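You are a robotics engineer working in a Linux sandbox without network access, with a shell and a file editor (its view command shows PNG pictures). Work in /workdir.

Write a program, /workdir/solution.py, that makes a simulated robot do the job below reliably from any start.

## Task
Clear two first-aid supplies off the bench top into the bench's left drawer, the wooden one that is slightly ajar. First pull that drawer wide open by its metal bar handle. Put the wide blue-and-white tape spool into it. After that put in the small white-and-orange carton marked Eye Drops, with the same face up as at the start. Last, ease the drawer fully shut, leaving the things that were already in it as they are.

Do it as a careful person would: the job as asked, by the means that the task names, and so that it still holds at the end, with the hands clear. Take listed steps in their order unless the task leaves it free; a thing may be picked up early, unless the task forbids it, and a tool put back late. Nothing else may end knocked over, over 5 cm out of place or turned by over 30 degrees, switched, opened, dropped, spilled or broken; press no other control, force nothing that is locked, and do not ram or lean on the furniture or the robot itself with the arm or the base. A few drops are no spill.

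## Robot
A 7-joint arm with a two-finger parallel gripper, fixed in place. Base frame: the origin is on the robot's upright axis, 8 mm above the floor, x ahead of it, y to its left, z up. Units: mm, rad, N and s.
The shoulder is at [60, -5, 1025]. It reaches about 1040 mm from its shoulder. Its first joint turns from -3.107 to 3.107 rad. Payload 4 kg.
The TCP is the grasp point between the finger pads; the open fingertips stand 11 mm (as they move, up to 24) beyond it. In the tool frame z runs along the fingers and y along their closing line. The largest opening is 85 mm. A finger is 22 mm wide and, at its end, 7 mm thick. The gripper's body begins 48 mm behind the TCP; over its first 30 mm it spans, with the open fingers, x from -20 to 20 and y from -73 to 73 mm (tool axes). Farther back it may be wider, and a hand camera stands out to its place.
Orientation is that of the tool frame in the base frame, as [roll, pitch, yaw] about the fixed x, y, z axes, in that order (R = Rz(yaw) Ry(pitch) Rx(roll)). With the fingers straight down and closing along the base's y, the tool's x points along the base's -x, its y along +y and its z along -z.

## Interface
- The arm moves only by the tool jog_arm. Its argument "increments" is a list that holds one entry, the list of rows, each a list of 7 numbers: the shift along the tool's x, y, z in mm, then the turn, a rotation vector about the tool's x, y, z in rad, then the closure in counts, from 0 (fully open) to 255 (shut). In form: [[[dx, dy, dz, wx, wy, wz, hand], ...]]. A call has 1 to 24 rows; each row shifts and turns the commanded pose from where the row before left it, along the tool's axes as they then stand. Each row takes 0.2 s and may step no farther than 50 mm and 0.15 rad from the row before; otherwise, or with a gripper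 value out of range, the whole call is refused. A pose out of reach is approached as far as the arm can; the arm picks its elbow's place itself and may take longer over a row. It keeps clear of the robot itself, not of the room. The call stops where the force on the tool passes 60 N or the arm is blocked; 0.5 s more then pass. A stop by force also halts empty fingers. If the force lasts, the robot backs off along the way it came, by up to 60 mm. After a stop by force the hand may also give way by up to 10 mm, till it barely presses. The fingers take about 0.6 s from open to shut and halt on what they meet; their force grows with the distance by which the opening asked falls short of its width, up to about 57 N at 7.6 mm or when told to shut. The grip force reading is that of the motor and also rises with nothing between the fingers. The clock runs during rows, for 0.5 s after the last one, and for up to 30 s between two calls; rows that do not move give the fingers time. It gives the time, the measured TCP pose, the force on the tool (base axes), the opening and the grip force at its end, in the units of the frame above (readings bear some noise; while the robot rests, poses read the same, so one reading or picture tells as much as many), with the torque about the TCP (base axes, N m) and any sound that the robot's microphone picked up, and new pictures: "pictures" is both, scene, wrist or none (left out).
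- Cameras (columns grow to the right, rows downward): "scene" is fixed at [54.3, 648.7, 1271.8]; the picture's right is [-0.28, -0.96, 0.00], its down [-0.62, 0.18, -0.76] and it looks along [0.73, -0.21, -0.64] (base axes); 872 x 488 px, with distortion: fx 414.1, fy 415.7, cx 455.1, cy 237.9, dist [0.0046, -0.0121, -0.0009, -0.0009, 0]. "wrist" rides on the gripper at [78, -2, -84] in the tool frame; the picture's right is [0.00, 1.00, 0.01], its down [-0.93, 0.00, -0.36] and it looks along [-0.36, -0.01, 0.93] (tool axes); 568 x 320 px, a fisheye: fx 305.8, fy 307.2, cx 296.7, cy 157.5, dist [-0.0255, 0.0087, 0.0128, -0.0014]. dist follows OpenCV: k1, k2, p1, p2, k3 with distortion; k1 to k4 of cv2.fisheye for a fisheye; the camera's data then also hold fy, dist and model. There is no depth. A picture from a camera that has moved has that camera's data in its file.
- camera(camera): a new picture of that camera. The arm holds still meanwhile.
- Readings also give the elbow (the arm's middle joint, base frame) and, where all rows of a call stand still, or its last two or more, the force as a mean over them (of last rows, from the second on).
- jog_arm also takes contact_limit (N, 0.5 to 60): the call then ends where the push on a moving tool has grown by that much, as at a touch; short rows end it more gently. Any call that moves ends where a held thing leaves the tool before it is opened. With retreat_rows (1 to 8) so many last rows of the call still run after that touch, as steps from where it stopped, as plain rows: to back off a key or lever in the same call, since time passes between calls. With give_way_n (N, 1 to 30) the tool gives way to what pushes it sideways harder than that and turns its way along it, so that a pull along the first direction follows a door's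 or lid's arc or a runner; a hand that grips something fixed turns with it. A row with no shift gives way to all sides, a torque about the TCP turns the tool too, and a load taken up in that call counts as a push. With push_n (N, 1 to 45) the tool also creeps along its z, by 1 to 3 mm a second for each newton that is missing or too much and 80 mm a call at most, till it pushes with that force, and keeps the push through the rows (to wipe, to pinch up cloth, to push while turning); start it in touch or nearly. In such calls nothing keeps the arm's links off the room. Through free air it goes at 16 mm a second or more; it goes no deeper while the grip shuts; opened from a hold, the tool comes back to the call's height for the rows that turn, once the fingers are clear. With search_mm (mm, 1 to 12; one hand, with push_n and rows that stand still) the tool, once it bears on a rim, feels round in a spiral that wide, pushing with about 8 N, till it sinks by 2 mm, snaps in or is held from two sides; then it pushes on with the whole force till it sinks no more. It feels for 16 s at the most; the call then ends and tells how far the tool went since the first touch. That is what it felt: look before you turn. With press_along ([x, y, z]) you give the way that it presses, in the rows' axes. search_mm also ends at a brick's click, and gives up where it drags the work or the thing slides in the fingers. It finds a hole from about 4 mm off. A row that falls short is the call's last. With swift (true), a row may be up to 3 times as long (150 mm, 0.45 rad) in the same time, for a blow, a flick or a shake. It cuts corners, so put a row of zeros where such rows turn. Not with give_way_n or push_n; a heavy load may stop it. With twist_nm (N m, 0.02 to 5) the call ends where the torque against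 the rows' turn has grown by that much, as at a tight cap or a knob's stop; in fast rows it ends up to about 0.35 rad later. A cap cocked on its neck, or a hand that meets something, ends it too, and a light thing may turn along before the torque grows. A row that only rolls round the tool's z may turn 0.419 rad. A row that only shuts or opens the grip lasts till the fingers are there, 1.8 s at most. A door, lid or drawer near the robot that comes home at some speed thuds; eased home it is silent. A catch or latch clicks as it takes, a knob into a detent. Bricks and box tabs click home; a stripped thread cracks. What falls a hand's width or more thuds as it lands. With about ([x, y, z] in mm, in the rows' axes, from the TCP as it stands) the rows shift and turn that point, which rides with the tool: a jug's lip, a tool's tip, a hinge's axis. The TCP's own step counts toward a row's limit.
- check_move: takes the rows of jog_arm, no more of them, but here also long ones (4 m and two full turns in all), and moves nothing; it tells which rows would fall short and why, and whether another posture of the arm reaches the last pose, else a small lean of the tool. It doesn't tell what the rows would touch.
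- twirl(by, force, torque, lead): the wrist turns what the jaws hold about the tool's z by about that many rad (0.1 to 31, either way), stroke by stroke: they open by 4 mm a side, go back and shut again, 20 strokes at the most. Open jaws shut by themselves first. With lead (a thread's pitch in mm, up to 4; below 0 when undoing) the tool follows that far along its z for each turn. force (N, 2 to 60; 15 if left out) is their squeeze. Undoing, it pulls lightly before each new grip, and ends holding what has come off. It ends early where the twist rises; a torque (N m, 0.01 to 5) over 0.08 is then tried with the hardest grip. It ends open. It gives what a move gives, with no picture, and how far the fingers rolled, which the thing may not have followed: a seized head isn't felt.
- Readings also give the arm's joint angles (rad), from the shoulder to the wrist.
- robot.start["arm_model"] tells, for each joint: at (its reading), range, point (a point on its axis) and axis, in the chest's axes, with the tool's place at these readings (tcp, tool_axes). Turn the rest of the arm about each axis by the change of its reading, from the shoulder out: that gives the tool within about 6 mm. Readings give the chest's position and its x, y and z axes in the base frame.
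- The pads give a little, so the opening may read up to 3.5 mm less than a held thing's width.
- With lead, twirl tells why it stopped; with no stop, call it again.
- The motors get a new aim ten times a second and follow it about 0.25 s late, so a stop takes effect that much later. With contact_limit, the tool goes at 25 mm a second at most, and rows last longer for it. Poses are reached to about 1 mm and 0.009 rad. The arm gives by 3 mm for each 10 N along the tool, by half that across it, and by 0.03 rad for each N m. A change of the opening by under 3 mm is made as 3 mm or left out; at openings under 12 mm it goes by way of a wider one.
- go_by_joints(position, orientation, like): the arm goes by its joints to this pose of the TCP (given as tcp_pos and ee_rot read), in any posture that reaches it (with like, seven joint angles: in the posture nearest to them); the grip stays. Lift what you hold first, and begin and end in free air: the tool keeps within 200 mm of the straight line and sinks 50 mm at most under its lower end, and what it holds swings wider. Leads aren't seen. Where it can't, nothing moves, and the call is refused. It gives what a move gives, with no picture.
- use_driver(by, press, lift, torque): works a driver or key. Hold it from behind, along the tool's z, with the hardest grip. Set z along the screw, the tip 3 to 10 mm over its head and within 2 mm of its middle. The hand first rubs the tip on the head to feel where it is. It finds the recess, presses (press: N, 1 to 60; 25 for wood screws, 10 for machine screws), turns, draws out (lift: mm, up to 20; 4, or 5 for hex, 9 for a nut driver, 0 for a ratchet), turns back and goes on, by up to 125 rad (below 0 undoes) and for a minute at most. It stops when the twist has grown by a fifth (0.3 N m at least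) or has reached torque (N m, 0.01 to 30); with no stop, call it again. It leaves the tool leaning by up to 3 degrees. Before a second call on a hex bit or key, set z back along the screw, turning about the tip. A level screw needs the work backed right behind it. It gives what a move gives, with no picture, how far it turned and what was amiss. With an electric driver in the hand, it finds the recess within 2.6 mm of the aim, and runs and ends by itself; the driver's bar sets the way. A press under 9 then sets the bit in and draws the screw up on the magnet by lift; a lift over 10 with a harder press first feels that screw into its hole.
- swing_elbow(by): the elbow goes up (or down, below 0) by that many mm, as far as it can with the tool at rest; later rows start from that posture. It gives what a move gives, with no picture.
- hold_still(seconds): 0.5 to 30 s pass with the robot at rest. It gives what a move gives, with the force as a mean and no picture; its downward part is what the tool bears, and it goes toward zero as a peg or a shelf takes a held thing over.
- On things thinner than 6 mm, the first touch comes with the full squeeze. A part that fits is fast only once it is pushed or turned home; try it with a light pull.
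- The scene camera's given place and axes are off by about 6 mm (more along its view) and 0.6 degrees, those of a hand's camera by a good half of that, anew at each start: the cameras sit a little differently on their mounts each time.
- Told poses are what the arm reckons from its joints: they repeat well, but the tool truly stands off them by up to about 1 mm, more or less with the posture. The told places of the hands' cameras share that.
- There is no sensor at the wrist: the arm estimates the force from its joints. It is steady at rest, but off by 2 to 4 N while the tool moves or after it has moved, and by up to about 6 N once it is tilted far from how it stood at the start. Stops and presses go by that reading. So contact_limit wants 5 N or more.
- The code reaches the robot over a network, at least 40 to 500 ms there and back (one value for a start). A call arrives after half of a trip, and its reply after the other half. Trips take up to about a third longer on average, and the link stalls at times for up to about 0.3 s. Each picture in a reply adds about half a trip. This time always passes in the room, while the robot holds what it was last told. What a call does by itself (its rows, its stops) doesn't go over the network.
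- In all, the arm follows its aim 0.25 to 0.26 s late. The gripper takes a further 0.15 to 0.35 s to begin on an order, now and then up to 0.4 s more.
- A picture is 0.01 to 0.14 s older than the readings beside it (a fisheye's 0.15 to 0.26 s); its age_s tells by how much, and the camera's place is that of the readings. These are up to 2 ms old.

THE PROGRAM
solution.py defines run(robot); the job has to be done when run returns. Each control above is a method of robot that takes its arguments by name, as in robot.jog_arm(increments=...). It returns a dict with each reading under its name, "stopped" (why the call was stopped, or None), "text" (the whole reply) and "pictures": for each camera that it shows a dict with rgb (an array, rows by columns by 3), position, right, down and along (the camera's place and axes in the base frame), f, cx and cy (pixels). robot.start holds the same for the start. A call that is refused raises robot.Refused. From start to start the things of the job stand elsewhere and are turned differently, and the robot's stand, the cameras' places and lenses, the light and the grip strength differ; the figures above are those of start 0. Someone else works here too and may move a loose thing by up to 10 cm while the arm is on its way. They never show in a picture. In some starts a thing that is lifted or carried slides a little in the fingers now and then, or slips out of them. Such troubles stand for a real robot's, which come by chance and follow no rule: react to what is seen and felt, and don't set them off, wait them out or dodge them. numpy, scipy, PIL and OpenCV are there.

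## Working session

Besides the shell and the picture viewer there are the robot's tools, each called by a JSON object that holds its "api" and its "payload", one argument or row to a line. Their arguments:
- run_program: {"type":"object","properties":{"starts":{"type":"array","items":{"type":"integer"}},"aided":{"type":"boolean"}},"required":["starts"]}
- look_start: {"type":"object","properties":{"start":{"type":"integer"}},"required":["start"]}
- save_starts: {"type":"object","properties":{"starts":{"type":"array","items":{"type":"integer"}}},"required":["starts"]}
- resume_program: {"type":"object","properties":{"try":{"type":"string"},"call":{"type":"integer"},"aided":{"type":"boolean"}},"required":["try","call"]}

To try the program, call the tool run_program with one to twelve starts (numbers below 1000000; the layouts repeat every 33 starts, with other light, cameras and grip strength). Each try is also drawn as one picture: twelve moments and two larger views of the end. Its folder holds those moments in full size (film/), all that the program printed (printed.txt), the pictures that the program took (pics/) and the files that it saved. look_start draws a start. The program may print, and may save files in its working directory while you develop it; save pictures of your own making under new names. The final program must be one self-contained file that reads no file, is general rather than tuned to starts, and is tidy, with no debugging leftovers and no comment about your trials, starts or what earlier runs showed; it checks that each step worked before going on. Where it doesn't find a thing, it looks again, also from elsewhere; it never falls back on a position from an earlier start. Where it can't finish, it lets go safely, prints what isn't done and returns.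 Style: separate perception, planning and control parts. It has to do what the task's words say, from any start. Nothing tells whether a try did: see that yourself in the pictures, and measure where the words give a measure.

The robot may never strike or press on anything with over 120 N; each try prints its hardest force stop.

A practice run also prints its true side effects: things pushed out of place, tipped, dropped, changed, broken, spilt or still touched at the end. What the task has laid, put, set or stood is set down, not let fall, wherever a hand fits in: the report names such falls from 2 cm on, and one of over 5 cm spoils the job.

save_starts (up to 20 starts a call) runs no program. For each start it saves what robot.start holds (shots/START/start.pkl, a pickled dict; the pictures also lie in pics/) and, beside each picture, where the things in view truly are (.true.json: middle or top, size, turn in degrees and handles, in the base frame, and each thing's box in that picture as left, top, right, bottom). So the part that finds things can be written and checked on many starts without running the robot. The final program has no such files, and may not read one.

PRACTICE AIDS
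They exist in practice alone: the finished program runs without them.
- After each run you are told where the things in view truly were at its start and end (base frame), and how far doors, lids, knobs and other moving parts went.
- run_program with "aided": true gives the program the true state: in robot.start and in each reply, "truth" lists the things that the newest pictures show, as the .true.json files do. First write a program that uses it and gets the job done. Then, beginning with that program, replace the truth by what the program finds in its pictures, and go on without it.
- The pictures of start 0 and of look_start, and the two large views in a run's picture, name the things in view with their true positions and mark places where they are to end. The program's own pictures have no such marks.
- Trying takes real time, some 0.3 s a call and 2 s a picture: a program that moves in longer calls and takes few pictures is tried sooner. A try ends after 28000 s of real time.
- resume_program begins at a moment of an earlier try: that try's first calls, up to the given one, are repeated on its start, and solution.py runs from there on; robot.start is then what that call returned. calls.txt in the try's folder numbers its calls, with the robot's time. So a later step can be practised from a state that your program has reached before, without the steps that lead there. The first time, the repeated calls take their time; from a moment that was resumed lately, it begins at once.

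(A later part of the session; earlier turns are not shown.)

```bash
cd /workdir/dev && cat p0_head.py p3_plan.py p4_arm.py
```

```text
"""Puts the tape spool and the eye drop carton into the bench's left drawer.

The file has four parts: geometry, perception (pictures to positions), planning
(positions to poses) and control (poses to calls, and the job itself).
Lengths are in mm, angles in rad, forces in N.
"""
from copy import copy
from dataclasses import dataclass, replace
from itertools import combinations
from operator import itemgetter

import cv2
import numpy as np
from scipy import ndimage, optimize
from scipy.spatial.transform import Rotation

UP = np.array([0.0, 0.0, 1.0])
DEG = np.pi / 180

SHOULDER = np.array([60.0, 0.0, 1025.0])
WRIST_TO_TCP = 309.5
WRIST_REACH = (275.0, 718.0)
FULL_OPENING = 85.0
PAD_HALF_WIDTH = 11.0
PAD_THICKNESS = 7.5
PAD_LENGTH = 38.0


class Failure(Exception):
    """A step of the job could not be done."""


# ---------------------------------------------------------------------------
# Geometry
# ---------------------------------------------------------------------------

def unit(vector):
    vector = np.asarray(vector, float)
    return vector / np.linalg.norm(vector, axis=-1, keepdims=True)


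def level(angle):
    """The horizontal unit vector with this bearing."""
    return np.array([np.cos(angle), np.sin(angle), 0.0])


def bearing(vector):
    return float(np.arctan2(vector[1], vector[0]))


def wrap(angle, period=2 * np.pi):
    return (angle + period / 2) % period - period / 2


def at_height(point, z):
    return np.array([point[0], point[1], z], float)


def spin(angle):
    """The matrix of a turn about the upright axis."""
    return np.column_stack([level(angle), level(angle + np.pi / 2), UP])


def tool_axes(heading, lean):
    """Fingers down, leaning forward along `heading`, which is also the camera's side."""
    z = level(heading) * np.sin(lean) - UP * np.cos(lean)
    x = level(heading) * np.cos(lean) + UP * np.sin(lean)
    return np.column_stack([x, np.cross(z, x), z])


def fingertip(opening):
    """How far the fingertips stand beyond the TCP; they swing on 57 mm links."""
    return float(np.sqrt(57.0 ** 2 - (opening / 2 - 5.0) ** 2) - 32.0)


def finger_boxes(opening):
    """Pads and finger links as ((x0, x1), (y0, y1), (z0, z1)) in the tool frame."""
    tip, half = fingertip(opening), opening / 2
    root = tip - PAD_LENGTH
    boxes = []
    for side in (-1, 1):
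        boxes.append(((-PAD_HALF_WIDTH, PAD_HALF_WIDTH),
                      (side * half, side * (half + PAD_THICKNESS)), (root, tip)))
        boxes.append(((-20, 20), (side * half, side * (half + 32)), (root - 30, root)))
    return boxes


def box_corners(box):
    return np.array([[x, y, z] for x in box[0] for y in box[1] for z in box[2]], float)


def sample(image, pixels):
    """Bilinear values of an image at (column, row) positions."""
    where = [pixels[..., 1], pixels[..., 0]]
    if image.ndim == 2:
        return ndimage.map_coordinates(image, where, order=1, mode="nearest")
    return np.stack([sample(image[..., c], pixels) for c in range(image.shape[2])], -1)


def blur(image, sigma):
    return cv2.GaussianBlur(image.astype(np.float32), (0, 0), sigma)


def disc(radius):
    return cv2.getStructuringElement(cv2.MORPH_ELLIPSE, (2 * radius + 1,) * 2)


class View:
    """A picture with its camera model; `hidden` marks where the fingers cover it."""

    def __init__(self, picture):
        self.rgb = np.asarray(picture["rgb"], np.float32)
        self.position = np.array(picture["position"], float)
        self.axes = np.array([picture[k] for k in ("right", "down", "along")], float)
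        self.focal = np.array([picture["f"], picture.get("fy", picture["f"])], float)
        self.centre = np.array([picture["cx"], picture["cy"]], float)
        self.fisheye = picture.get("model") == "fisheye"
        self.dist = np.array(picture.get("dist", np.zeros(5)), float)
        self.hidden = np.zeros(self.rgb.shape[:2], np.uint8)
        self.log = np.log(blur(self.rgb, 0.6) + 6.0)

    def project(self, points):
        """Pixels of base-frame points; those that the lens can't show land far outside."""
        x, y, z = np.moveaxis((np.asarray(points, float) - self.position) @ self.axes.T, -1, 0)
        k, radius = self.dist, np.hypot(x, y) + 1e-9
        angle = np.arctan2(radius, z)
        if self.fisheye:
            gain = angle * np.polyval([k[3], k[2], k[1], k[0], 1], angle ** 2) / radius
            flat, shown = np.stack([x * gain, y * gain], -1), angle < 1.4
        else:
            gain = np.tan(np.minimum(angle, 1.0)) / radius
            a, b = x * gain, y * gain
            r2 = a * a + b * b
            gain = np.polyval([k[4], k[1], k[0], 1], r2)
            flat = np.stack([a * gain + 2 * k[2] * a * b + k[3] * (r2 + 2 * a * a),
                             b * gain + 2 * k[3] * a * b + k[2] * (r2 + 2 * b * b)], -1)
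            shown = angle < 1.0
        return np.where(np.asarray(shown)[..., None], flat * self.focal + self.centre, -1e4)

    def rays(self, pixels):
        """Unit directions in the base frame of a list of pixels."""
        flat = ((np.asarray(pixels, float) - self.centre) / self.focal).reshape(-1, 1, 2)
        undistort = cv2.fisheye.undistortPoints if self.fisheye else cv2.undistortPoints
        flat = undistort(flat, np.eye(3), self.dist).reshape(-1, 2)
        return unit(np.column_stack([flat, np.ones(len(flat))]) @ self.axes)

    def hide(self, corners, margin=7):
        """Marks the picture of a convex body as hidden."""
        pixels = self.project(corners)
        pixels = pixels[pixels[:, 0] > -5e3]
        if len(pixels) >= 3:
            outline = cv2.convexHull(np.round(pixels).astype(np.int32))
            cv2.fillConvexPoly(self.hidden, outline, 1)
            cv2.polylines(self.hidden, [outline], True, 1, 2 * margin + 1)

    def without(self, mask):
        """The same view with these pixels hidden too."""
        view = copy(self)
        view.hidden = self.hidden | mask
        return view

    def shows(self, pixels):
        rows, columns = self.hidden.shape
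        u, v = np.round(pixels[..., 0]).astype(int), np.round(pixels[..., 1]).astype(int)
        inside = (u >= 2) & (u < columns - 2) & (v >= 2) & (v < rows - 2)
        return inside & (self.hidden[np.clip(v, 0, rows - 1), np.clip(u, 0, columns - 1)] == 0)

    def rectify(self, points):
        """The log colours at a grid of points, and which of them are in sight."""
        pixels = self.project(points).astype(np.float32)
        colours = cv2.remap(self.log, pixels[..., 0], pixels[..., 1], cv2.INTER_LINEAR,
                            borderMode=cv2.BORDER_REPLICATE)
        return colours, self.shows(pixels)


@dataclass
class Bench:
    """The bench's frame: depth counts inward from the stone top's front edge, side to the left."""
    yaw: float
    offset: float
    top: float

    @property
    def inward(self):
        return level(self.yaw)

    @property
    def left(self):
        return level(self.yaw + np.pi / 2)

    def point(self, depth, side, height=0.0):
        depth, side, height = (np.asarray(v, float)[..., None] for v in (depth, side, height))
        return (self.offset + depth) * self.inward + side * self.left + (self.top + height) * UP

    def depth(self, points):
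        return np.asarray(points) @ self.inward - self.offset

    def side(self, points):
        return np.asarray(points) @ self.left


# ---------------------------------------------------------------------------
# Planning: reach, viewpoints and the hold on the handle
# ---------------------------------------------------------------------------

STAND = np.array([[-130.0, -155.0, 670.0], [165.0, 215.0, 745.0]])   # the plate under the arm
BAR_AHEAD = 8.0           # the bar lies this far beyond the TCP, to keep the tips off the drawer
BAR_OPENING = 28.0
FRONT_GAP = 13.0          # from the fingertips to the drawer's front while they hold the bar
BESIDE_BAR = 125.0        # from the bar's middle to where the fingers can press the front
LOW_SLOPE = 33 * DEG      # flat enough for the hand to pass under the bench top
LONGEST_PULL = 330.0


def wrist_distance(position, axes):
    return np.linalg.norm(position - WRIST_TO_TCP * axes[:, 2] - SHOULDER, axis=-1)


def reachable(position, axes, spare=0.0):
    distance = wrist_distance(position, axes)
    return (distance > WRIST_REACH[0] + spare) & (distance < WRIST_REACH[1] - spare)


def within_reach(position, axes):
    """This position, drawn level toward the robot as far as the arm's length asks for."""
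    inward = -level(bearing(position - SHOULDER))
    nearer = position + np.arange(0.0, 200.0, 5.0)[:, None] * inward
    return nearer[np.argmax(wrist_distance(nearer, axes) < WRIST_REACH[1])]


def stand_clearance(position, axes):
    """The distance from the hand's axis to the robot's own stand."""
    points = position - np.linspace(0, WRIST_TO_TCP, 8)[:, None] * axes[:, 2]
    return float(np.linalg.norm(points - np.clip(points, *STAND), axis=1).min())


def roll_from_arm(position, axes):
    """The bearing of the camera's side, counted from the way that the arm points."""
    return wrap(bearing(axes[:, 0]) - bearing(position - SHOULDER))


def viewing_pose(mount, eye, target):
    """A tool pose that puts the camera near `eye` with `target` in the clear part of its picture."""
    place, tilt = mount
    outward = bearing(eye - SHOULDER)
    for back in np.arange(0.0, 500.0, 20.0):
        for turn in np.array([0, 30, -30, 60, -60, 90, -90]) * DEG:
            spot = eye - back * level(outward)
            sight = target - spot
            lean = tilt - 4 * DEG + np.arctan2(sight @ level(outward + turn), -sight[2])
            axes = tool_axes(outward + turn, min(lean, 65 * DEG))
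            if reachable(spot - axes @ place, axes, spare=15):
                return spot - axes @ place, axes
    raise Failure("no viewpoint is within reach")


@dataclass
class BarHold:
    """A way to hold the bar: the camera's side along it, a swing along it, the slope when open."""
    bench: Bench
    sign: int
    swing: float
    open_slope: float

    def pose(self, bar, slope, back=0.0):
        """The tool pose, sloping down by `slope`, that stands `back` short of holding the bar."""
        z = self.bench.inward * np.cos(slope) - UP * np.sin(slope)
        x = self.bench.left * self.sign
        axes = np.column_stack([x, np.cross(z, x), z]) @ Rotation.from_euler("y", self.swing).as_matrix()
        return bar - (BAR_AHEAD + back) * axes[:, 2], axes

    def slope(self, pulled):
        return float(np.interp(pulled, [40.0, 220.0], [LOW_SLOPE, self.open_slope]))


def plan_bar_hold(bench, bar):
    """The hold that leaves the arm most room over the drawer's whole travel."""
    def cost(hold):
        poses = [hold.pose(bar - pulled * bench.inward, hold.slope(pulled), back)
                 for pulled, back in ((-50, 0), (0, 70), (100, 0), (200, 0),
                                      (LONGEST_PULL - 15, 0), (LONGEST_PULL - 15, 35))]
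        distances = [wrist_distance(*pose) for pose in poses]
        return (max(0, 380 - min(distances)) + 2 * max(0, max(distances) - 680)
                + 2 * max(0, 110 - min(stand_clearance(*pose) for pose in poses))
                + 2 * max(0, max(abs(roll_from_arm(*pose)) for pose in poses) / DEG - 90)
                + 0.6 * abs(hold.swing) / DEG + 0.5 * abs(hold.open_slope / DEG - 55))

    return min((BarHold(bench, sign, swing * DEG, slope * DEG) for sign in (1, -1)
                for swing in (-30, -20, -10, 0, 10, 20, 30) for slope in (50, 55, 60)), key=cost)


# ---------------------------------------------------------------------------
# Control: the arm
# ---------------------------------------------------------------------------

class Arm:
    """Moves in base-frame poses, grips and takes pictures."""

    ROW_TIME = 0.2
    ROWS_PER_CALL = 24
    GIVE = 0.15           # mm for each N across the tool

    def __init__(self, robot):
        self.robot = robot
        self.reading = robot.start
        self.closure = 0
        self.camera_shift = np.zeros(3)
        camera = self.view()
        along = self.axes.T @ camera.axes[2]
        self.mount = self.axes.T @ (camera.position - self.position), np.arctan2(-along[0], along[2])

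    @property
    def position(self):
        return np.array(self.reading["tcp_pos"], float)

    @property
    def axes(self):
        return Rotation.from_euler("xyz", self.reading["ee_rot"]).as_matrix()

    @property
    def force(self):
        return np.array(self.reading["ft_force"], float)

    @property
    def opening(self):
        return float(self.reading["grip_width"])

    @property
    def squeeze(self):
        return float(self.reading["grip_force"])

    def view(self, camera="wrist"):
        view = View(self.robot.camera(camera=camera)["pictures"][camera])
        if camera == "wrist":
            view.position += self.axes @ self.camera_shift
            for box in finger_boxes(self.opening):
                view.hide(box_corners(box) @ self.axes.T + self.position, margin=12)
        return view

    def rows_to(self, position, axes, speed):
        """Rows of a straight move from where the tool stands."""
        turn = Rotation.from_matrix(self.axes.T @ axes).as_rotvec()
        way = self.axes.T @ (position - self.position)
        count = int(np.ceil(max(np.linalg.norm(way) / (speed * self.ROW_TIME),
                                np.linalg.norm(turn) / 0.12, 1)))
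        steps = Rotation.from_rotvec(np.outer(np.arange(count) / count, turn)).inv().apply(way / count)
        return [[*map(float, step), *map(float, turn / count), self.closure] for step in steps]

    def jog(self, rows, **options):
        """Runs rows; tells whether they all ran without a stop."""
        for first in range(0, len(rows), self.ROWS_PER_CALL):
            self.reading = self.robot.jog_arm(increments=[rows[first:first + self.ROWS_PER_CALL]], **options)
            if self.reading["stopped"]:
                return False
        return True

    def rest(self, rows=1):
        return self.jog([[0.0] * 6 + [self.closure]] * rows)

    def move(self, position, axes=None, speed=200.0, **options):
        """A straight move; tells whether it ran without a stop."""
        return self.jog(self.rows_to(position, self.axes if axes is None else axes, speed), **options)

    def is_at(self, position, axes, slack):
        turn = Rotation.from_matrix(self.axes.T @ axes).magnitude()
        return np.linalg.norm(position - self.position) < slack and turn < 0.012 * slack

    def go(self, position, axes=None, speed=200.0, slack=4.0):
        """A move through free air that turns the hand the way that its last joint allows."""
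        axes = self.axes if axes is None else axes
        turn = (wrap(bearing(position - SHOULDER) - bearing(self.position - SHOULDER))
                + roll_from_arm(position, axes) - roll_from_arm(self.position, self.axes))
        if abs(turn) > 130 * DEG and not np.allclose(axes, self.axes, atol=0.3):
            if not self.move((position + self.position) / 2, spin(turn / 2) @ self.axes, speed):
                return False
        for attempt in range(3):
            if not self.move(position, axes, speed / (1 + attempt)) and not self.only_lagging():
                return False
            if self.is_at(position, axes, slack):
                return True
            self.rest()
        return self.is_at(position, axes, slack + 3.0)

    def only_lagging(self):
        """Whether the last call ended as blocked though the tool meets nothing."""
        return "blocked" in self.reading["stopped"] and np.linalg.norm(self.force) < 10

    def unwind(self, position, axes):
        """Goes to a pose high above the bench by the joints, ending with the elbow up."""
        posture = [bearing(position - SHOULDER), 0.5, 0.0, 1.5, 0.0, 1.0, -roll_from_arm(position, axes)]
        try:
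            self.reading = self.robot.go_by_joints(
                position=position.tolist(), like=[float(angle) for angle in posture],
                orientation=Rotation.from_matrix(axes).as_euler("xyz").tolist())
        except self.robot.Refused:
            return self.go(position, axes)
        return self.is_at(position, axes, 8.0)

    def grip(self, opening):
        self.closure = int(round(255 * (1 - np.clip(opening / FULL_OPENING, 0, 1))))
        self.rest()
```

```bash
cd /workdir/dev && cat p6_items.py hooks.py rep.py x_thud.py; ls /workdir /workdir/dev
```

```text
    # -- finding the spool and the carton

    def map_drawer(self):
        """Looks along the open drawer and maps its floor."""
        bench = self.bench
        bar = self.bar - self.pulled * bench.inward
        views = []
        for side in bench.side(bar) + np.linspace(-230, 230, 5):
            spot = bench.point(-self.pulled / 2, side)
            views.append(self.look(spot + 160 * UP, spot - 160 * UP, direct=bool(views)))
        return Surface(views, bench, self.inside.area if self.inside else measure_drawer(views, bench, bar))

    def close_ups(self, spot):
        """Three views of a spot on the bench top from different sides."""
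        offsets = np.array([[-25, 110, 215], [-25, -110, 215], [-130, 0, 215]])
        return [self.look(spot + offset, spot) for offset in offsets @ spin(bearing(spot - SHOULDER)).T]

    def find_on_top(self, model, known):
        """Looks for an item on the bench top from ever more places, and maps the top."""
        bench, middle = self.bench, self.bench.side(self.bar)
        area = Area(-10, 600, middle - 700, middle + 380, bench.top)
        for depth, asides in SURVEYS:
            survey = [self.look(bench.point(depth - 80, middle + aside, 380), bench.point(depth, middle + aside),
                                direct=False) for aside in asides]
            grid = Surface([], bench, area).points + 27 * UP
            for spot in spot_items(model, survey, grid, Surface.CELL):
                views = self.close_ups(at_height(spot, bench.top))
                item = fit_item(model, views, at_height(spot, bench.top), known)
                if item:
                    self.top = Surface(survey + views, bench, area)
                    return item, self.top
        return None

    def find_in_drawer(self, known):
        """Looks for a lost item among what has changed in the drawer."""
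        inside = self.map_drawer()
        for spot in inside.newcomers(self.inside):
            item = fit_item(known.model, inside.views, spot, known, in_drawer=True)
            if item:
                return item, inside
        return None

    # -- moving them

    def holding(self):
        return self.arm.squeeze > HOLDING_FORCE and self.arm.opening > 15

    def check_hold(self):
        if not self.holding():
            raise Failure("the item slipped out of the fingers")

    def over_top(self, grasp):
        """The tool's pose with the item at carrying height over its place."""
        return grasp.pose(at_height(grasp.item.foot, self.bench.top + CARRY_HEIGHT))

    def take(self, item, grasp, backdrop):
        """Grips an item after a last look at it."""
        arm = self.arm
        self.travel(*self.over_top(grasp))
        arm.grip(grasp.width + APPROACH_GAP)
        self.reach(*grasp.pose(item.foot + CARRY_HEIGHT * UP), speed=100)
        arm.rest()
        seen, likeness = refine_item(item, [arm.view()], backdrop)
        if likeness < item.model.least_likeness - 0.1 or not seen.covers(item):
            raise Failure(f"the {item.model.name} is no longer where it was seen")
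        position, axes = grasp.pose(seen.foot)
        if not arm.move(position, axes, speed=25, contact_limit=8):
            if not arm.is_at(position, axes, slack=8.0):
                raise Failure(f"the fingers met something on their way round the {item.model.name}")
            arm.move(arm.position + 3 * UP)
        self.close_on(grasp.width)

    def close_on(self, width):
        """Feels for the item's true width, then grips it lightly; small steps need a run-up."""
        arm = self.arm
        for opening in width + np.arange(2.0, -8.0, -2 / 3):
            arm.grip(opening)
            felt, touched = arm.opening, arm.squeeze > TOUCH_FORCE
            arm.grip(felt + 4)
            if touched:
                arm.grip(felt - GRIP_DEPTH)
                return self.check_hold()
        raise Failure("the fingers closed on nothing")

    def carry(self, position, axes, speed=150.0):
        arrived = self.arm.is_at(position, axes, 4.0) or self.arm.go(position, axes, speed)
        self.check_hold()
        if not arrived:
            raise Failure("the hand was held up on its way")

    def bring_over(self, release):
        """Carries the held item over its place; it crosses the top's edge only above the open drawer."""
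        arm, bench, area, goal = self.arm, self.bench, self.inside.area, release.item.foot
        poses = [self.over_top(release)]
        if bench.depth(arm.position) * bench.depth(goal) < 0:
            side = np.clip(bench.side(arm.position + goal) / 2, area.right + 80, area.left - 80)
            poses.insert(0, release.pose(bench.point(0, side, CARRY_HEIGHT)))
        for position, axes in poses:
            if not arm.go(position, axes, speed=150) and self.holding() and not arm.reading["stopped"]:
                self.travel(position, axes)
            self.carry(position, axes)

    def set_down(self, release):
        """Lowers the held item till it is felt to stand and lets go; if it stops short, lifts it again."""
        arm = self.arm
        self.bring_over(release)
        position, axes = release.pose(release.item.foot)
        self.carry(position + CARRY_HEIGHT * UP, axes)
        for height, speed, limit in ((16, 25, 8), (-25, CREEP, 6)):
            arm.move(position + height * UP, axes, speed, contact_limit=limit)
            self.check_hold()
        if arm.position[2] > position[2] + 14:
            self.carry(*self.over_top(release), speed=80)
            return False
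        self.withdraw()
        return True

    def withdraw(self):
        """Opens the fingers just enough, takes the hand straight up and opens them fully."""
        arm = self.arm
        arm.grip(arm.opening + RELEASE_GAP)
        arm.move(arm.position + 45 * UP, speed=60)
        self.rise()
        arm.grip(FULL_OPENING)

    def let_go(self):
        """Sets down what is held right where the hand is."""
        if self.holding():
            self.arm.move(self.arm.position - 280 * UP, speed=15, contact_limit=8)

    def move_item(self, item, surface):
        """Takes an item one move further toward its place in the drawer; returns it as set down."""
        grasp, release = plan_move(item, surface, self.top, self.inside)
        self.take(item, grasp, WOOD if surface.sunken else STONE)
        self.carry(*self.over_top(grasp), speed=80)
        if self.set_down(release):
            return release.item
        for other in (self.top, self.inside):
            other.taken |= other.cover(release.item, 20.0)
        self.set_down(grasp)
        raise Failure("something was in the way at the chosen place")

    def stow(self, model):
        """Puts an item into the open drawer with the same face up, and sees that it lies there so."""
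        self.inside = self.inside or self.map_drawer()
        known = None
        for _ in range(MOST_MOVES):
            found = self.find_on_top(model, known) or (known and self.find_in_drawer(known))
            if not found:
                raise Failure(f"the {model.name} was not found")
            item, surface = found
            known = known or item
            try:
                item = self.move_item(item, surface)
            except Failure as failure:
                print(f"Trying again: {failure}.")
                self.let_go()
                self.withdraw()
                continue
            if item.foot[2] < self.bench.top:
                inside = self.map_drawer()
                seen = fit_item(model, inside.views, item.foot, known, in_drawer=True)
                if seen and seen.upright:
                    self.inside = inside
                    return
            elif surface.sunken:
                self.inside = self.map_drawer()
        raise Failure(f"the {model.name} could not be set down in the drawer")

    def give_up(self):
        """Leaves things safely as they are and draws the hand back."""
        arm = self.arm
        self.let_go()
        arm.grip(arm.opening + RELEASE_GAP)
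        arm.move(arm.position - 60 * arm.axes[:, 2], speed=25, contact_limit=10)


def run(robot):
    job = Job(robot)
    steps = [("opening the drawer", job.open_drawer),
             ("putting in the tape spool", lambda: job.stow(spool_model())),
             ("putting in the eye drop carton", lambda: job.stow(carton_model())),
             ("shutting the drawer", job.shut_drawer)]
    for done, (_, step) in enumerate(steps):
        try:
            step()
        except (Failure, robot.Refused) as failure:
            print(f"Stopped: {failure}. Not done: {', '.join(name for name, _ in steps[done:])}.")
            job.give_up()
            return
    print("The spool and the carton are in the drawer, and it is shut.")

# ---- development hooks ----
import pickle, atexit
np.set_printoptions(suppress=True,precision=1,linewidth=200)
_LOG=[]; _TXT=open('trace.txt','w'); _TAG=['']
def note(*a): print(*a,file=_TXT,flush=True)
class _Spy:
    def __init__(s,r): s._r=r; s.start=r.start; s.Refused=r.Refused; s.last=r.start
    def __getattr__(s,n):
        f=getattr(s._r,n)
        def g(**kw):
            try: out=f(**kw)
            except Exception as e: note('   !!',n,e); raise
            if n=='camera':
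                _LOG.append(dict(tag=_TAG[0],cam=kw['camera'],pic=out['pictures'][kw['camera']],truth=out.get('truth'),st={k:v for k,v in s.last.items() if k not in('pictures','truth')}))
                note('   pic',len(_LOG)-1,_TAG[0],kw['camera'])
            elif 'tcp_pos' in out:
                s.last=out
                note('   ',n[:3],len(kw['increments'][0]) if 'increments' in kw else '',{k:round(v,1) for k,v in kw.items() if isinstance(v,(int,float))} or '','t',out['time_s'],out['tcp_pos'],'F',out['ft_force'],'w',out['grip_width'],out['grip_force'],'q',np.array(out['joint angles']),(out['stopped'] or '').replace('the force on the tool changed by as much as was asked','TOUCH').split(';')[0][:150],[l for l in out['text'].split('\n') if 'sound' in l or 'heard' in l or 'short' in l] or '')
            return out
        return g
def _traced(owner,name,tag=False):
    f=owner[name] if isinstance(owner,dict) else getattr(owner,name)
    def g(*a,**k):
        if tag: old=_TAG[0]; _TAG[0]=name; note('>>',name)
        try: out=f(*a,**k)
        except Failure as e: note('<< FAIL',name,e); raise
        finally:
            if tag: _TAG[0]=old
        note('<<',name,' '.join(repr(out).replace('np.float64','').split())[:400]); return out
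    owner.__setitem__(name,g) if isinstance(owner,dict) else setattr(owner,name,g)
for _n in ('fit_bench','left_end','meeting_point','plan_bar_hold','camera_shift','fit_item','plan_grasp','plan_place','spot_items','measure_drawer'):
    if _n in globals(): _traced(globals(),_n)
for _n,_f in list(vars(Job).items()):
    if callable(_f) and not _n.startswith('_') and _n not in('look','reach','holding','bar_pose','rise','travel','close_ups','check_hold','over_top','bring_over','resistance'): _traced(Job,_n,True)
Item.__repr__=lambda s:'%s foot%s up%s yaw%.0f size%s top%s'%(s.model.name,s.foot,np.round(s.axes[2]).astype(int),bearing(s.axes[:,0])/DEG,s.size,np.round(s.top).astype(int))
_refine=refine_item
def refine_item(*a,**k):
    o=_refine(*a,**k); note('   refine',o[0],'like %.2f'%o[1]); return o
_traced(Surface,'newcomers')
_init=Job.__init__; _J=[]
def _i(s,r): _init(s,r); _J.append(s)
Job.__init__=_i
_open=Job.open_drawer
def _o(s): _open(s); s.opened=s.pulled
Job.open_drawer=_o
for _n in('push_home','sight_drawer'):
    def _w(s,*a,_f=getattr(Job,_n)):
        _f(s,*a); note('SHUT',s.pulled-s.bench.depth(s.bar)-10)
    setattr(Job,_n,_w)
_carry=Job.carry
def _c(self,*a,**k):
    try: _carry(self,*a,**k)
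    finally:
        old=_TAG[0]; _TAG[0]='held'; self.arm.view(); _TAG[0]=old
        for t in _LOG[-1]['truth'] or []:
            if t['name'] in('tape spool','eye drop carton'):
                d=self.arm.axes.T@(t['centre']-self.arm.position)
                if np.linalg.norm(d)<60: note('HELD',t['name'],d,'tilt',t['tilt'],t['size'])
Job.carry=_c
_run=run
def run(robot):
    try: _run(_Spy(robot))
    finally:
        pickle.dump(_LOG,open('log.pkl','wb')); j=_J[0]; B=j.bench
        if B: pickle.dump(dict(pulled=getattr(j,'opened',j.pulled),bench=(B.yaw,B.offset,B.top),bar=j.bar,shift=j.arm.camera_shift),open('state.pkl','wb'))
import sys,glob,re,pickle,os
import numpy as np
for d in sorted(glob.glob('/workdir/runs/'+sys.argv[1]+'*'),key=lambda d:(d.split('_')[0],int(d.split('start')[1]))):
    L=open(d+'/trace.txt').read().split('\n'); out=[os.path.basename(d)]
    for l in L:
        t=re.search(r' t ([\d.]+)',l)
        if l.startswith('<< plan_grasp'): out.append('lean%d'%round(float(re.search(r'lean=\(?([-\d.]+)',l).group(1))*57.3))
        if l.startswith('<< plan_place'): m='m%.0f'%float(l.split()[-1][:-1])
        if l.startswith('>> take') and not l.startswith('>> take_h'): out.append(m); H=[]
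        if l.startswith('HELD'): H.append([float(x) for x in re.search(r'\[(.*?)\]',l).group(1).split()]+[float(re.search(r'tilt (\d+)',l).group(1))])
        if l.startswith('<< close_on'): out.append('sq'+re.search(r' w [\d.]+ ([\d.]+)',prev).group(1))
        if l.startswith('<< set_down') and H: out.append('slid%.0f/tilt%d'%(np.linalg.norm(np.subtract(H[-1],H[0])[:3]),H[-1][3]))
        if l.startswith('<< fit_') and l.endswith('None'): out.append(l[3:].replace(' ','='))
        if 'heard' in l: out.append('%s@%s'%(re.search(r'heard: ([^\']*)',l).group(1).upper(),t.group(1)))
        if 'stopped' in l and 'TOUCH' not in l and t: out.append('[%s@%s]'%(l[l.index('stopped'):][:80],t.group(1)))
        if l.startswith('<< FAIL') and not prev.startswith('<< FAIL'): out.append('[%s]'%l[3:])
        if l.startswith('   !!'): out.append('[%s]'%l[3:60])
        if l.startswith('SHUT'): out.append('shut%.1f'%float(l.split()[1]))
        if l.startswith('>> stow'): out.append('|')
        prev=l
    print(*out)


def run(robot):
    A=Arm(robot); A.closure=255
    z=A.axes[:,2]; inward=unit(at_height(A.axes[:,1],0)); inward*=np.sign(inward@z); R=A.axes; left=np.cross(UP,inward)
    A.move(A.position+30*inward,speed=3,contact_limit=12); H=A.position; home=H@inward
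    rng=np.random.default_rng(0)
    for mode,v in (('push',3),('push',7),('push',15),('light',3)):
        out=[]
        for k in range(10):
            A.move(A.position-rng.uniform(10,14)*inward,speed=25)
            if mode=='push':
                A.grip(28); P=A.position; A.move(P-35*z,R); A.grip(0); A.move(P-35*z+110*left,R); A.move(P-3*z+110*left,R,speed=40)
            else:
                w=A.opening; A.grip(w+5); A.grip(w-3)
            h=''
            for _ in range(5):
                free=A.move(A.position+4.7*v*inward,speed=v,contact_limit=15); h+='T' if 'thud' in A.reading['text'] else '.'
                if not free or -A.force@inward>35: break
            out.append('%.1f%s'%(A.position@inward-home,h))
            if mode=='push':
                A.move(H-35*z+110*left,R); A.grip(28); A.move(H-35*z,R); A.move(H-2*z,R,speed=40)
            A.grip(0)
        print(mode,v,*out)
/workdir:
__pycache__
dev
pics
runs
shots
solution.py
start0

/workdir/dev:
build.sh
cases.pkl
collect.py
collect_v1.py
data.py
ed.py
explore1.py
hooks.py
lib.py
mkcases.py
n_fit.py
p0_head.py
p1_bench.py
p1a_calib.py
p1b_bar.py
p2_items.py
p3_plan.py
p3b_plan.py
p4_arm.py
p5_drawer.py
p6_items.py
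reclose.py
reclose2.py
reopen.py
rep.py
t_c.py
t_col.py
t_dr.py
t_edge.py
t_faces.py
t_fing.py
t_fl.py
t_g.py
t_i.py
t_n.py
t_pl.py
t_q.py
t_tr.py
t_v.py
v1
x_creep.py
x_crush.py
x_regrab.py
x_thud.py
```

```bash
cd /workdir/dev && cat p3b_plan.py
```

```text
# ---------------------------------------------------------------------------
# Planning: grasps and places
# ---------------------------------------------------------------------------

HAND_BOXES = [((-20, 20), (-70, 70), (-100, -48)),      # knuckles
              ((-38, 38), (-45, 45), (-150, -78)),      # palm
              ((-57, -38), (-25, 25), (-125, -88)),     # cable box
              ((38, 105), (-30, 30), (-122, -80)),      # camera
              ((-48, 80), (-48, 48), (-170, -145)),     # flange
              ((-48, 48), (-48, 48), (-350, -170))]     # wrist
TIP_CLEARANCE = 5.0       # between the fingertips and what the item stands on
GRIP_HEIGHT = 18.0        # where the pads' middle line meets the item's axis
CLUTTER_HEIGHT = 38.0     # lower parts of the hand have to keep off other things
CARRY_HEIGHT = 50.0       # of an item's foot over the bench top
APPROACH_GAP = 24.0       # how much wider than the item the fingers come down
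RELEASE_GAP = 8.0         # and how much wider they let go
GOOD_MARGIN = 14.0
MOST_ROLL = 105 * DEG
LEANS = np.array(sorted(range(-28, 65, 4), key=abs)) * DEG
TIPPING_LEANS = (60 * DEG, -30 * DEG)


@dataclass
class Grasp:
    """A hold on an item at rest. A tipping hold goes over to the other tipping lean before it lets go."""
    item: Item
    heading: float
    lean: float = 0.0
    tipping: bool = False

    @property
    def width(self):
        return float(np.ptp(self.item.outline() @ level(self.heading + np.pi / 2)))

    def pose(self, foot):
        """The tool's pose when the item's foot is at that place."""
        axes = tool_axes(self.heading, self.lean)
        height, beyond = self.item.height / 2, 0.0
        if not self.tipping:
            height = max(height, GRIP_HEIGHT)
            beyond = (GRIP_HEIGHT - TIP_CLEARANCE - PAD_HALF_WIDTH * abs(np.sin(self.lean))) / np.cos(self.lean)
        return foot + height * UP + (beyond - fingertip(self.width)) * axes[:, 2], axes

    def hand(self, gap):
        """Points on the hand's edges, from the item's foot, with the fingers `gap` wider than the item."""
        opening = min(self.width + gap, FULL_OPENING)
        tip, half = fingertip(opening), opening / 2
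        backs = [((-PAD_HALF_WIDTH, PAD_HALF_WIDTH), (-half - 13, half + 13), (tip - PAD_LENGTH, tip - 7))]
        edges = [np.linspace(a, b, 12) for box in finger_boxes(opening) + backs + HAND_BOXES
                 for a, b in combinations(box_corners(box), 2) if np.count_nonzero(a != b) == 1]
        position, axes = self.pose(np.zeros(3))
        return np.concatenate(edges) @ axes.T + position

    def roll(self, feet):
        """How far the hand is turned from the way that the arm points, with the item at these places."""
        return np.abs(wrap(self.heading - np.arctan2(feet[..., 1] - SHOULDER[1], feet[..., 0] - SHOULDER[0])))

    def reaches(self, feet, bench, spare):
        """Whether the arm can hold the item at these places and at carrying height over them."""
        lifted = feet * [1, 1, 0] + (bench.top + CARRY_HEIGHT) * UP
        return (reachable(*self.pose(feet), spare) & reachable(*self.pose(lifted), spare)
                & (self.roll(feet) < MOST_ROLL))

    def moved(self, foot, heading, lean):
        """The same hold after the hand has taken the item elsewhere."""
        turn = tool_axes(heading, lean) @ tool_axes(self.heading, self.lean).T
        return Grasp(replace(self.item, foot=foot, axes=turn @ self.item.axes), heading, lean, self.tipping)


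def plain_grasps(item):
    """Holds from above, each with its cost; fingers that close a little askew turn the item straight."""
    if item.model.name == "spool" and abs(item.axes[2, 2]) > 0.5:
        return [(Grasp(item, bearing(item.foot - SHOULDER) + turn * DEG), 0.0) for turn in range(-90, 91, 15)]
    square = [Grasp(item, bearing(sign * axis)) for axis in item.axes.T if abs(axis[2]) < 0.5 for sign in (1, -1)]
    return [(grasp.moved(item.foot, grasp.heading + skew * DEG, 0.0), 0.4 * grasp.width + 3 * abs(skew))
            for grasp in square for skew in (0, -12, 12, -24, 24)]


def tipping_grasps(item):
    """The holds that bring a toppled item's top up, or halfway if it lies on it."""
    if item.upright:
        return []
    top = item.axes @ item.top
    if top[2] < -0.5:
        side = item.axes[:, 2 if abs(item.top[1]) > 0.5 else 1]
        faces = [side, -side]
    else:
        faces = [top, -top] if item.model.name == "spool" else [top]
    return [Grasp(item, bearing(sign * face), lean, tipping=True)
            for face in faces for sign, lean in zip((-1, 1), TIPPING_LEANS)]


def wall_margins(surface, hand, feet):
    """How far the hand stays from a drawer's walls and the bench top, with the item at these places."""
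    bench, area = surface.bench, surface.area
    if not surface.sunken:
        return np.inf
    low = hand[hand[:, 2] < bench.top - area.floor + 12]
    depths, sides = low @ bench.inward, low @ bench.left
    depth, side = bench.depth(feet), bench.side(feet)
    return np.minimum.reduce([depth + depths.min() - area.front, area.back - depth - depths.max(),
                              side + sides.min() - area.right, area.left - side - sides.max()])


def plan_grasp(item, surface):
    """A hold that rights the item if there is one, else the most upright one that keeps off other things."""
    room = surface.room(without=item)

    def possible(grasp):
        return (grasp.reaches(item.foot, surface.bench, spare=5)
                and wall_margins(surface, grasp.hand(APPROACH_GAP), item.foot) > 0)

    def margin(grasp):
        hand = grasp.hand(APPROACH_GAP)
        return sample(room, surface.cell_of(item.foot + hand[hand[:, 2] < CLUTTER_HEIGHT])).min()

    tipping = [grasp for grasp in tipping_grasps(item)
               if not surface.sunken and possible(grasp) and margin(grasp) > 5]
    if tipping:
        return max(tipping, key=margin)
    options = []
    for upright, cost in plain_grasps(item):
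        grasp = next(filter(possible, (replace(upright, lean=lean) for lean in LEANS)), None)
        if grasp:
            cost += (abs(grasp.lean) + 0.05 * grasp.roll(item.foot)) / DEG + 4 * max(0.0, 10 - margin(grasp))
            options.append((cost, grasp))
    if not options:
        raise Failure(f"the hand cannot get at the {item.model.name}")
    return min(options, key=itemgetter(0))[1]


def place_margins(grasp, gap, surface, room):
    """For each cell, the room round hand and item with its foot there; none at all where out of reach."""
    hand, corners = grasp.hand(gap), grasp.item.outline()
    rim = np.linspace(corners, np.roll(corners, 1, 0), 12).reshape(-1, 3)
    cells = np.round(surface.cells(np.concatenate([hand[hand[:, 2] < CLUTTER_HEIGHT], rim]))).astype(int)
    reach = np.abs(cells).max()
    footprint = np.zeros((2 * reach + 1,) * 2, np.uint8)
    footprint[cells[:, 1] + reach, cells[:, 0] + reach] = 1
    margins = np.minimum(cv2.erode(room, footprint), wall_margins(surface, hand, surface.points))
    return np.where(grasp.reaches(surface.points, surface.bench, spare=20), margins, -np.inf)


def plan_place(grasp, surface, room, near, enough):
    """The hold as it lets go at a place close to `near` with `enough` room, and the room that is left.

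    A place on the bench top has to suit the next hold on the item as well.
    """
    lean = sum(TIPPING_LEANS) - grasp.lean if grasp.tipping else grasp.lean
    way = np.linalg.norm(surface.points - near, axis=-1)
    options = []
    for heading in surface.bench.yaw + np.arange(0, 360, 15) * DEG:
        release = grasp.moved(near, heading, lean)
        margins = place_margins(release, RELEASE_GAP, surface, room)
        if not surface.sunken:
            following = tipping_grasps(release.item) or [Grasp(release.item, heading)]
            margins = np.minimum(margins, np.max([place_margins(hold, APPROACH_GAP, surface, room)
                                                  for hold in following], axis=0))
        scores = (np.minimum(margins, enough) + 0.1 * np.minimum(margins, 2 * enough)
                  - enough * way / 3000 - 0.6 * release.roll(surface.points))
        cell = np.unravel_index(np.argmax(scores), scores.shape)
        options.append((scores[cell], grasp.moved(surface.points[cell], heading, lean), float(margins[cell])))
    return max(options, key=itemgetter(0))[1:]


def plan_drawer_place(grasp, inside):
    """A place in the drawer; the spool leaves the best one for the carton, which is larger."""
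    item, kept = grasp.item, None
    if item.model.name == "spool":
        model = carton_model()
        carton = Grasp(Item(model, item.foot, np.eye(3), 1.1 * model.usual_size, UP), 0.0)
        kept = plan_place(carton, inside, inside.room(), item.foot, GOOD_MARGIN)[0].item
    return plan_place(grasp, inside, inside.room(besides=kept), item.foot, GOOD_MARGIN)


def plan_move(item, surface, top, inside):
    """The hold as it takes an item off `surface` and as it lets go.

    The item goes into the drawer if it lies upright on the bench top and the hold fits in
    there; otherwise it goes to a handy place on the bench top, to be taken anew.
    """
    grasp = plan_grasp(item, surface)
    if item.upright and not surface.sunken:
        release, margin = plan_drawer_place(grasp, inside)
        if margin > (0.75 * GOOD_MARGIN if grasp.lean else -5.0):
            return grasp, release
    handy = top.bench.point(0, (inside.area.left + inside.area.right) / 2)
    release, margin = plan_place(grasp, top, top.room(without=item), handy, 3 * GOOD_MARGIN)
    if margin < 0:
        raise Failure(f"no free place for the {item.model.name} is within reach")
    return grasp, release
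```

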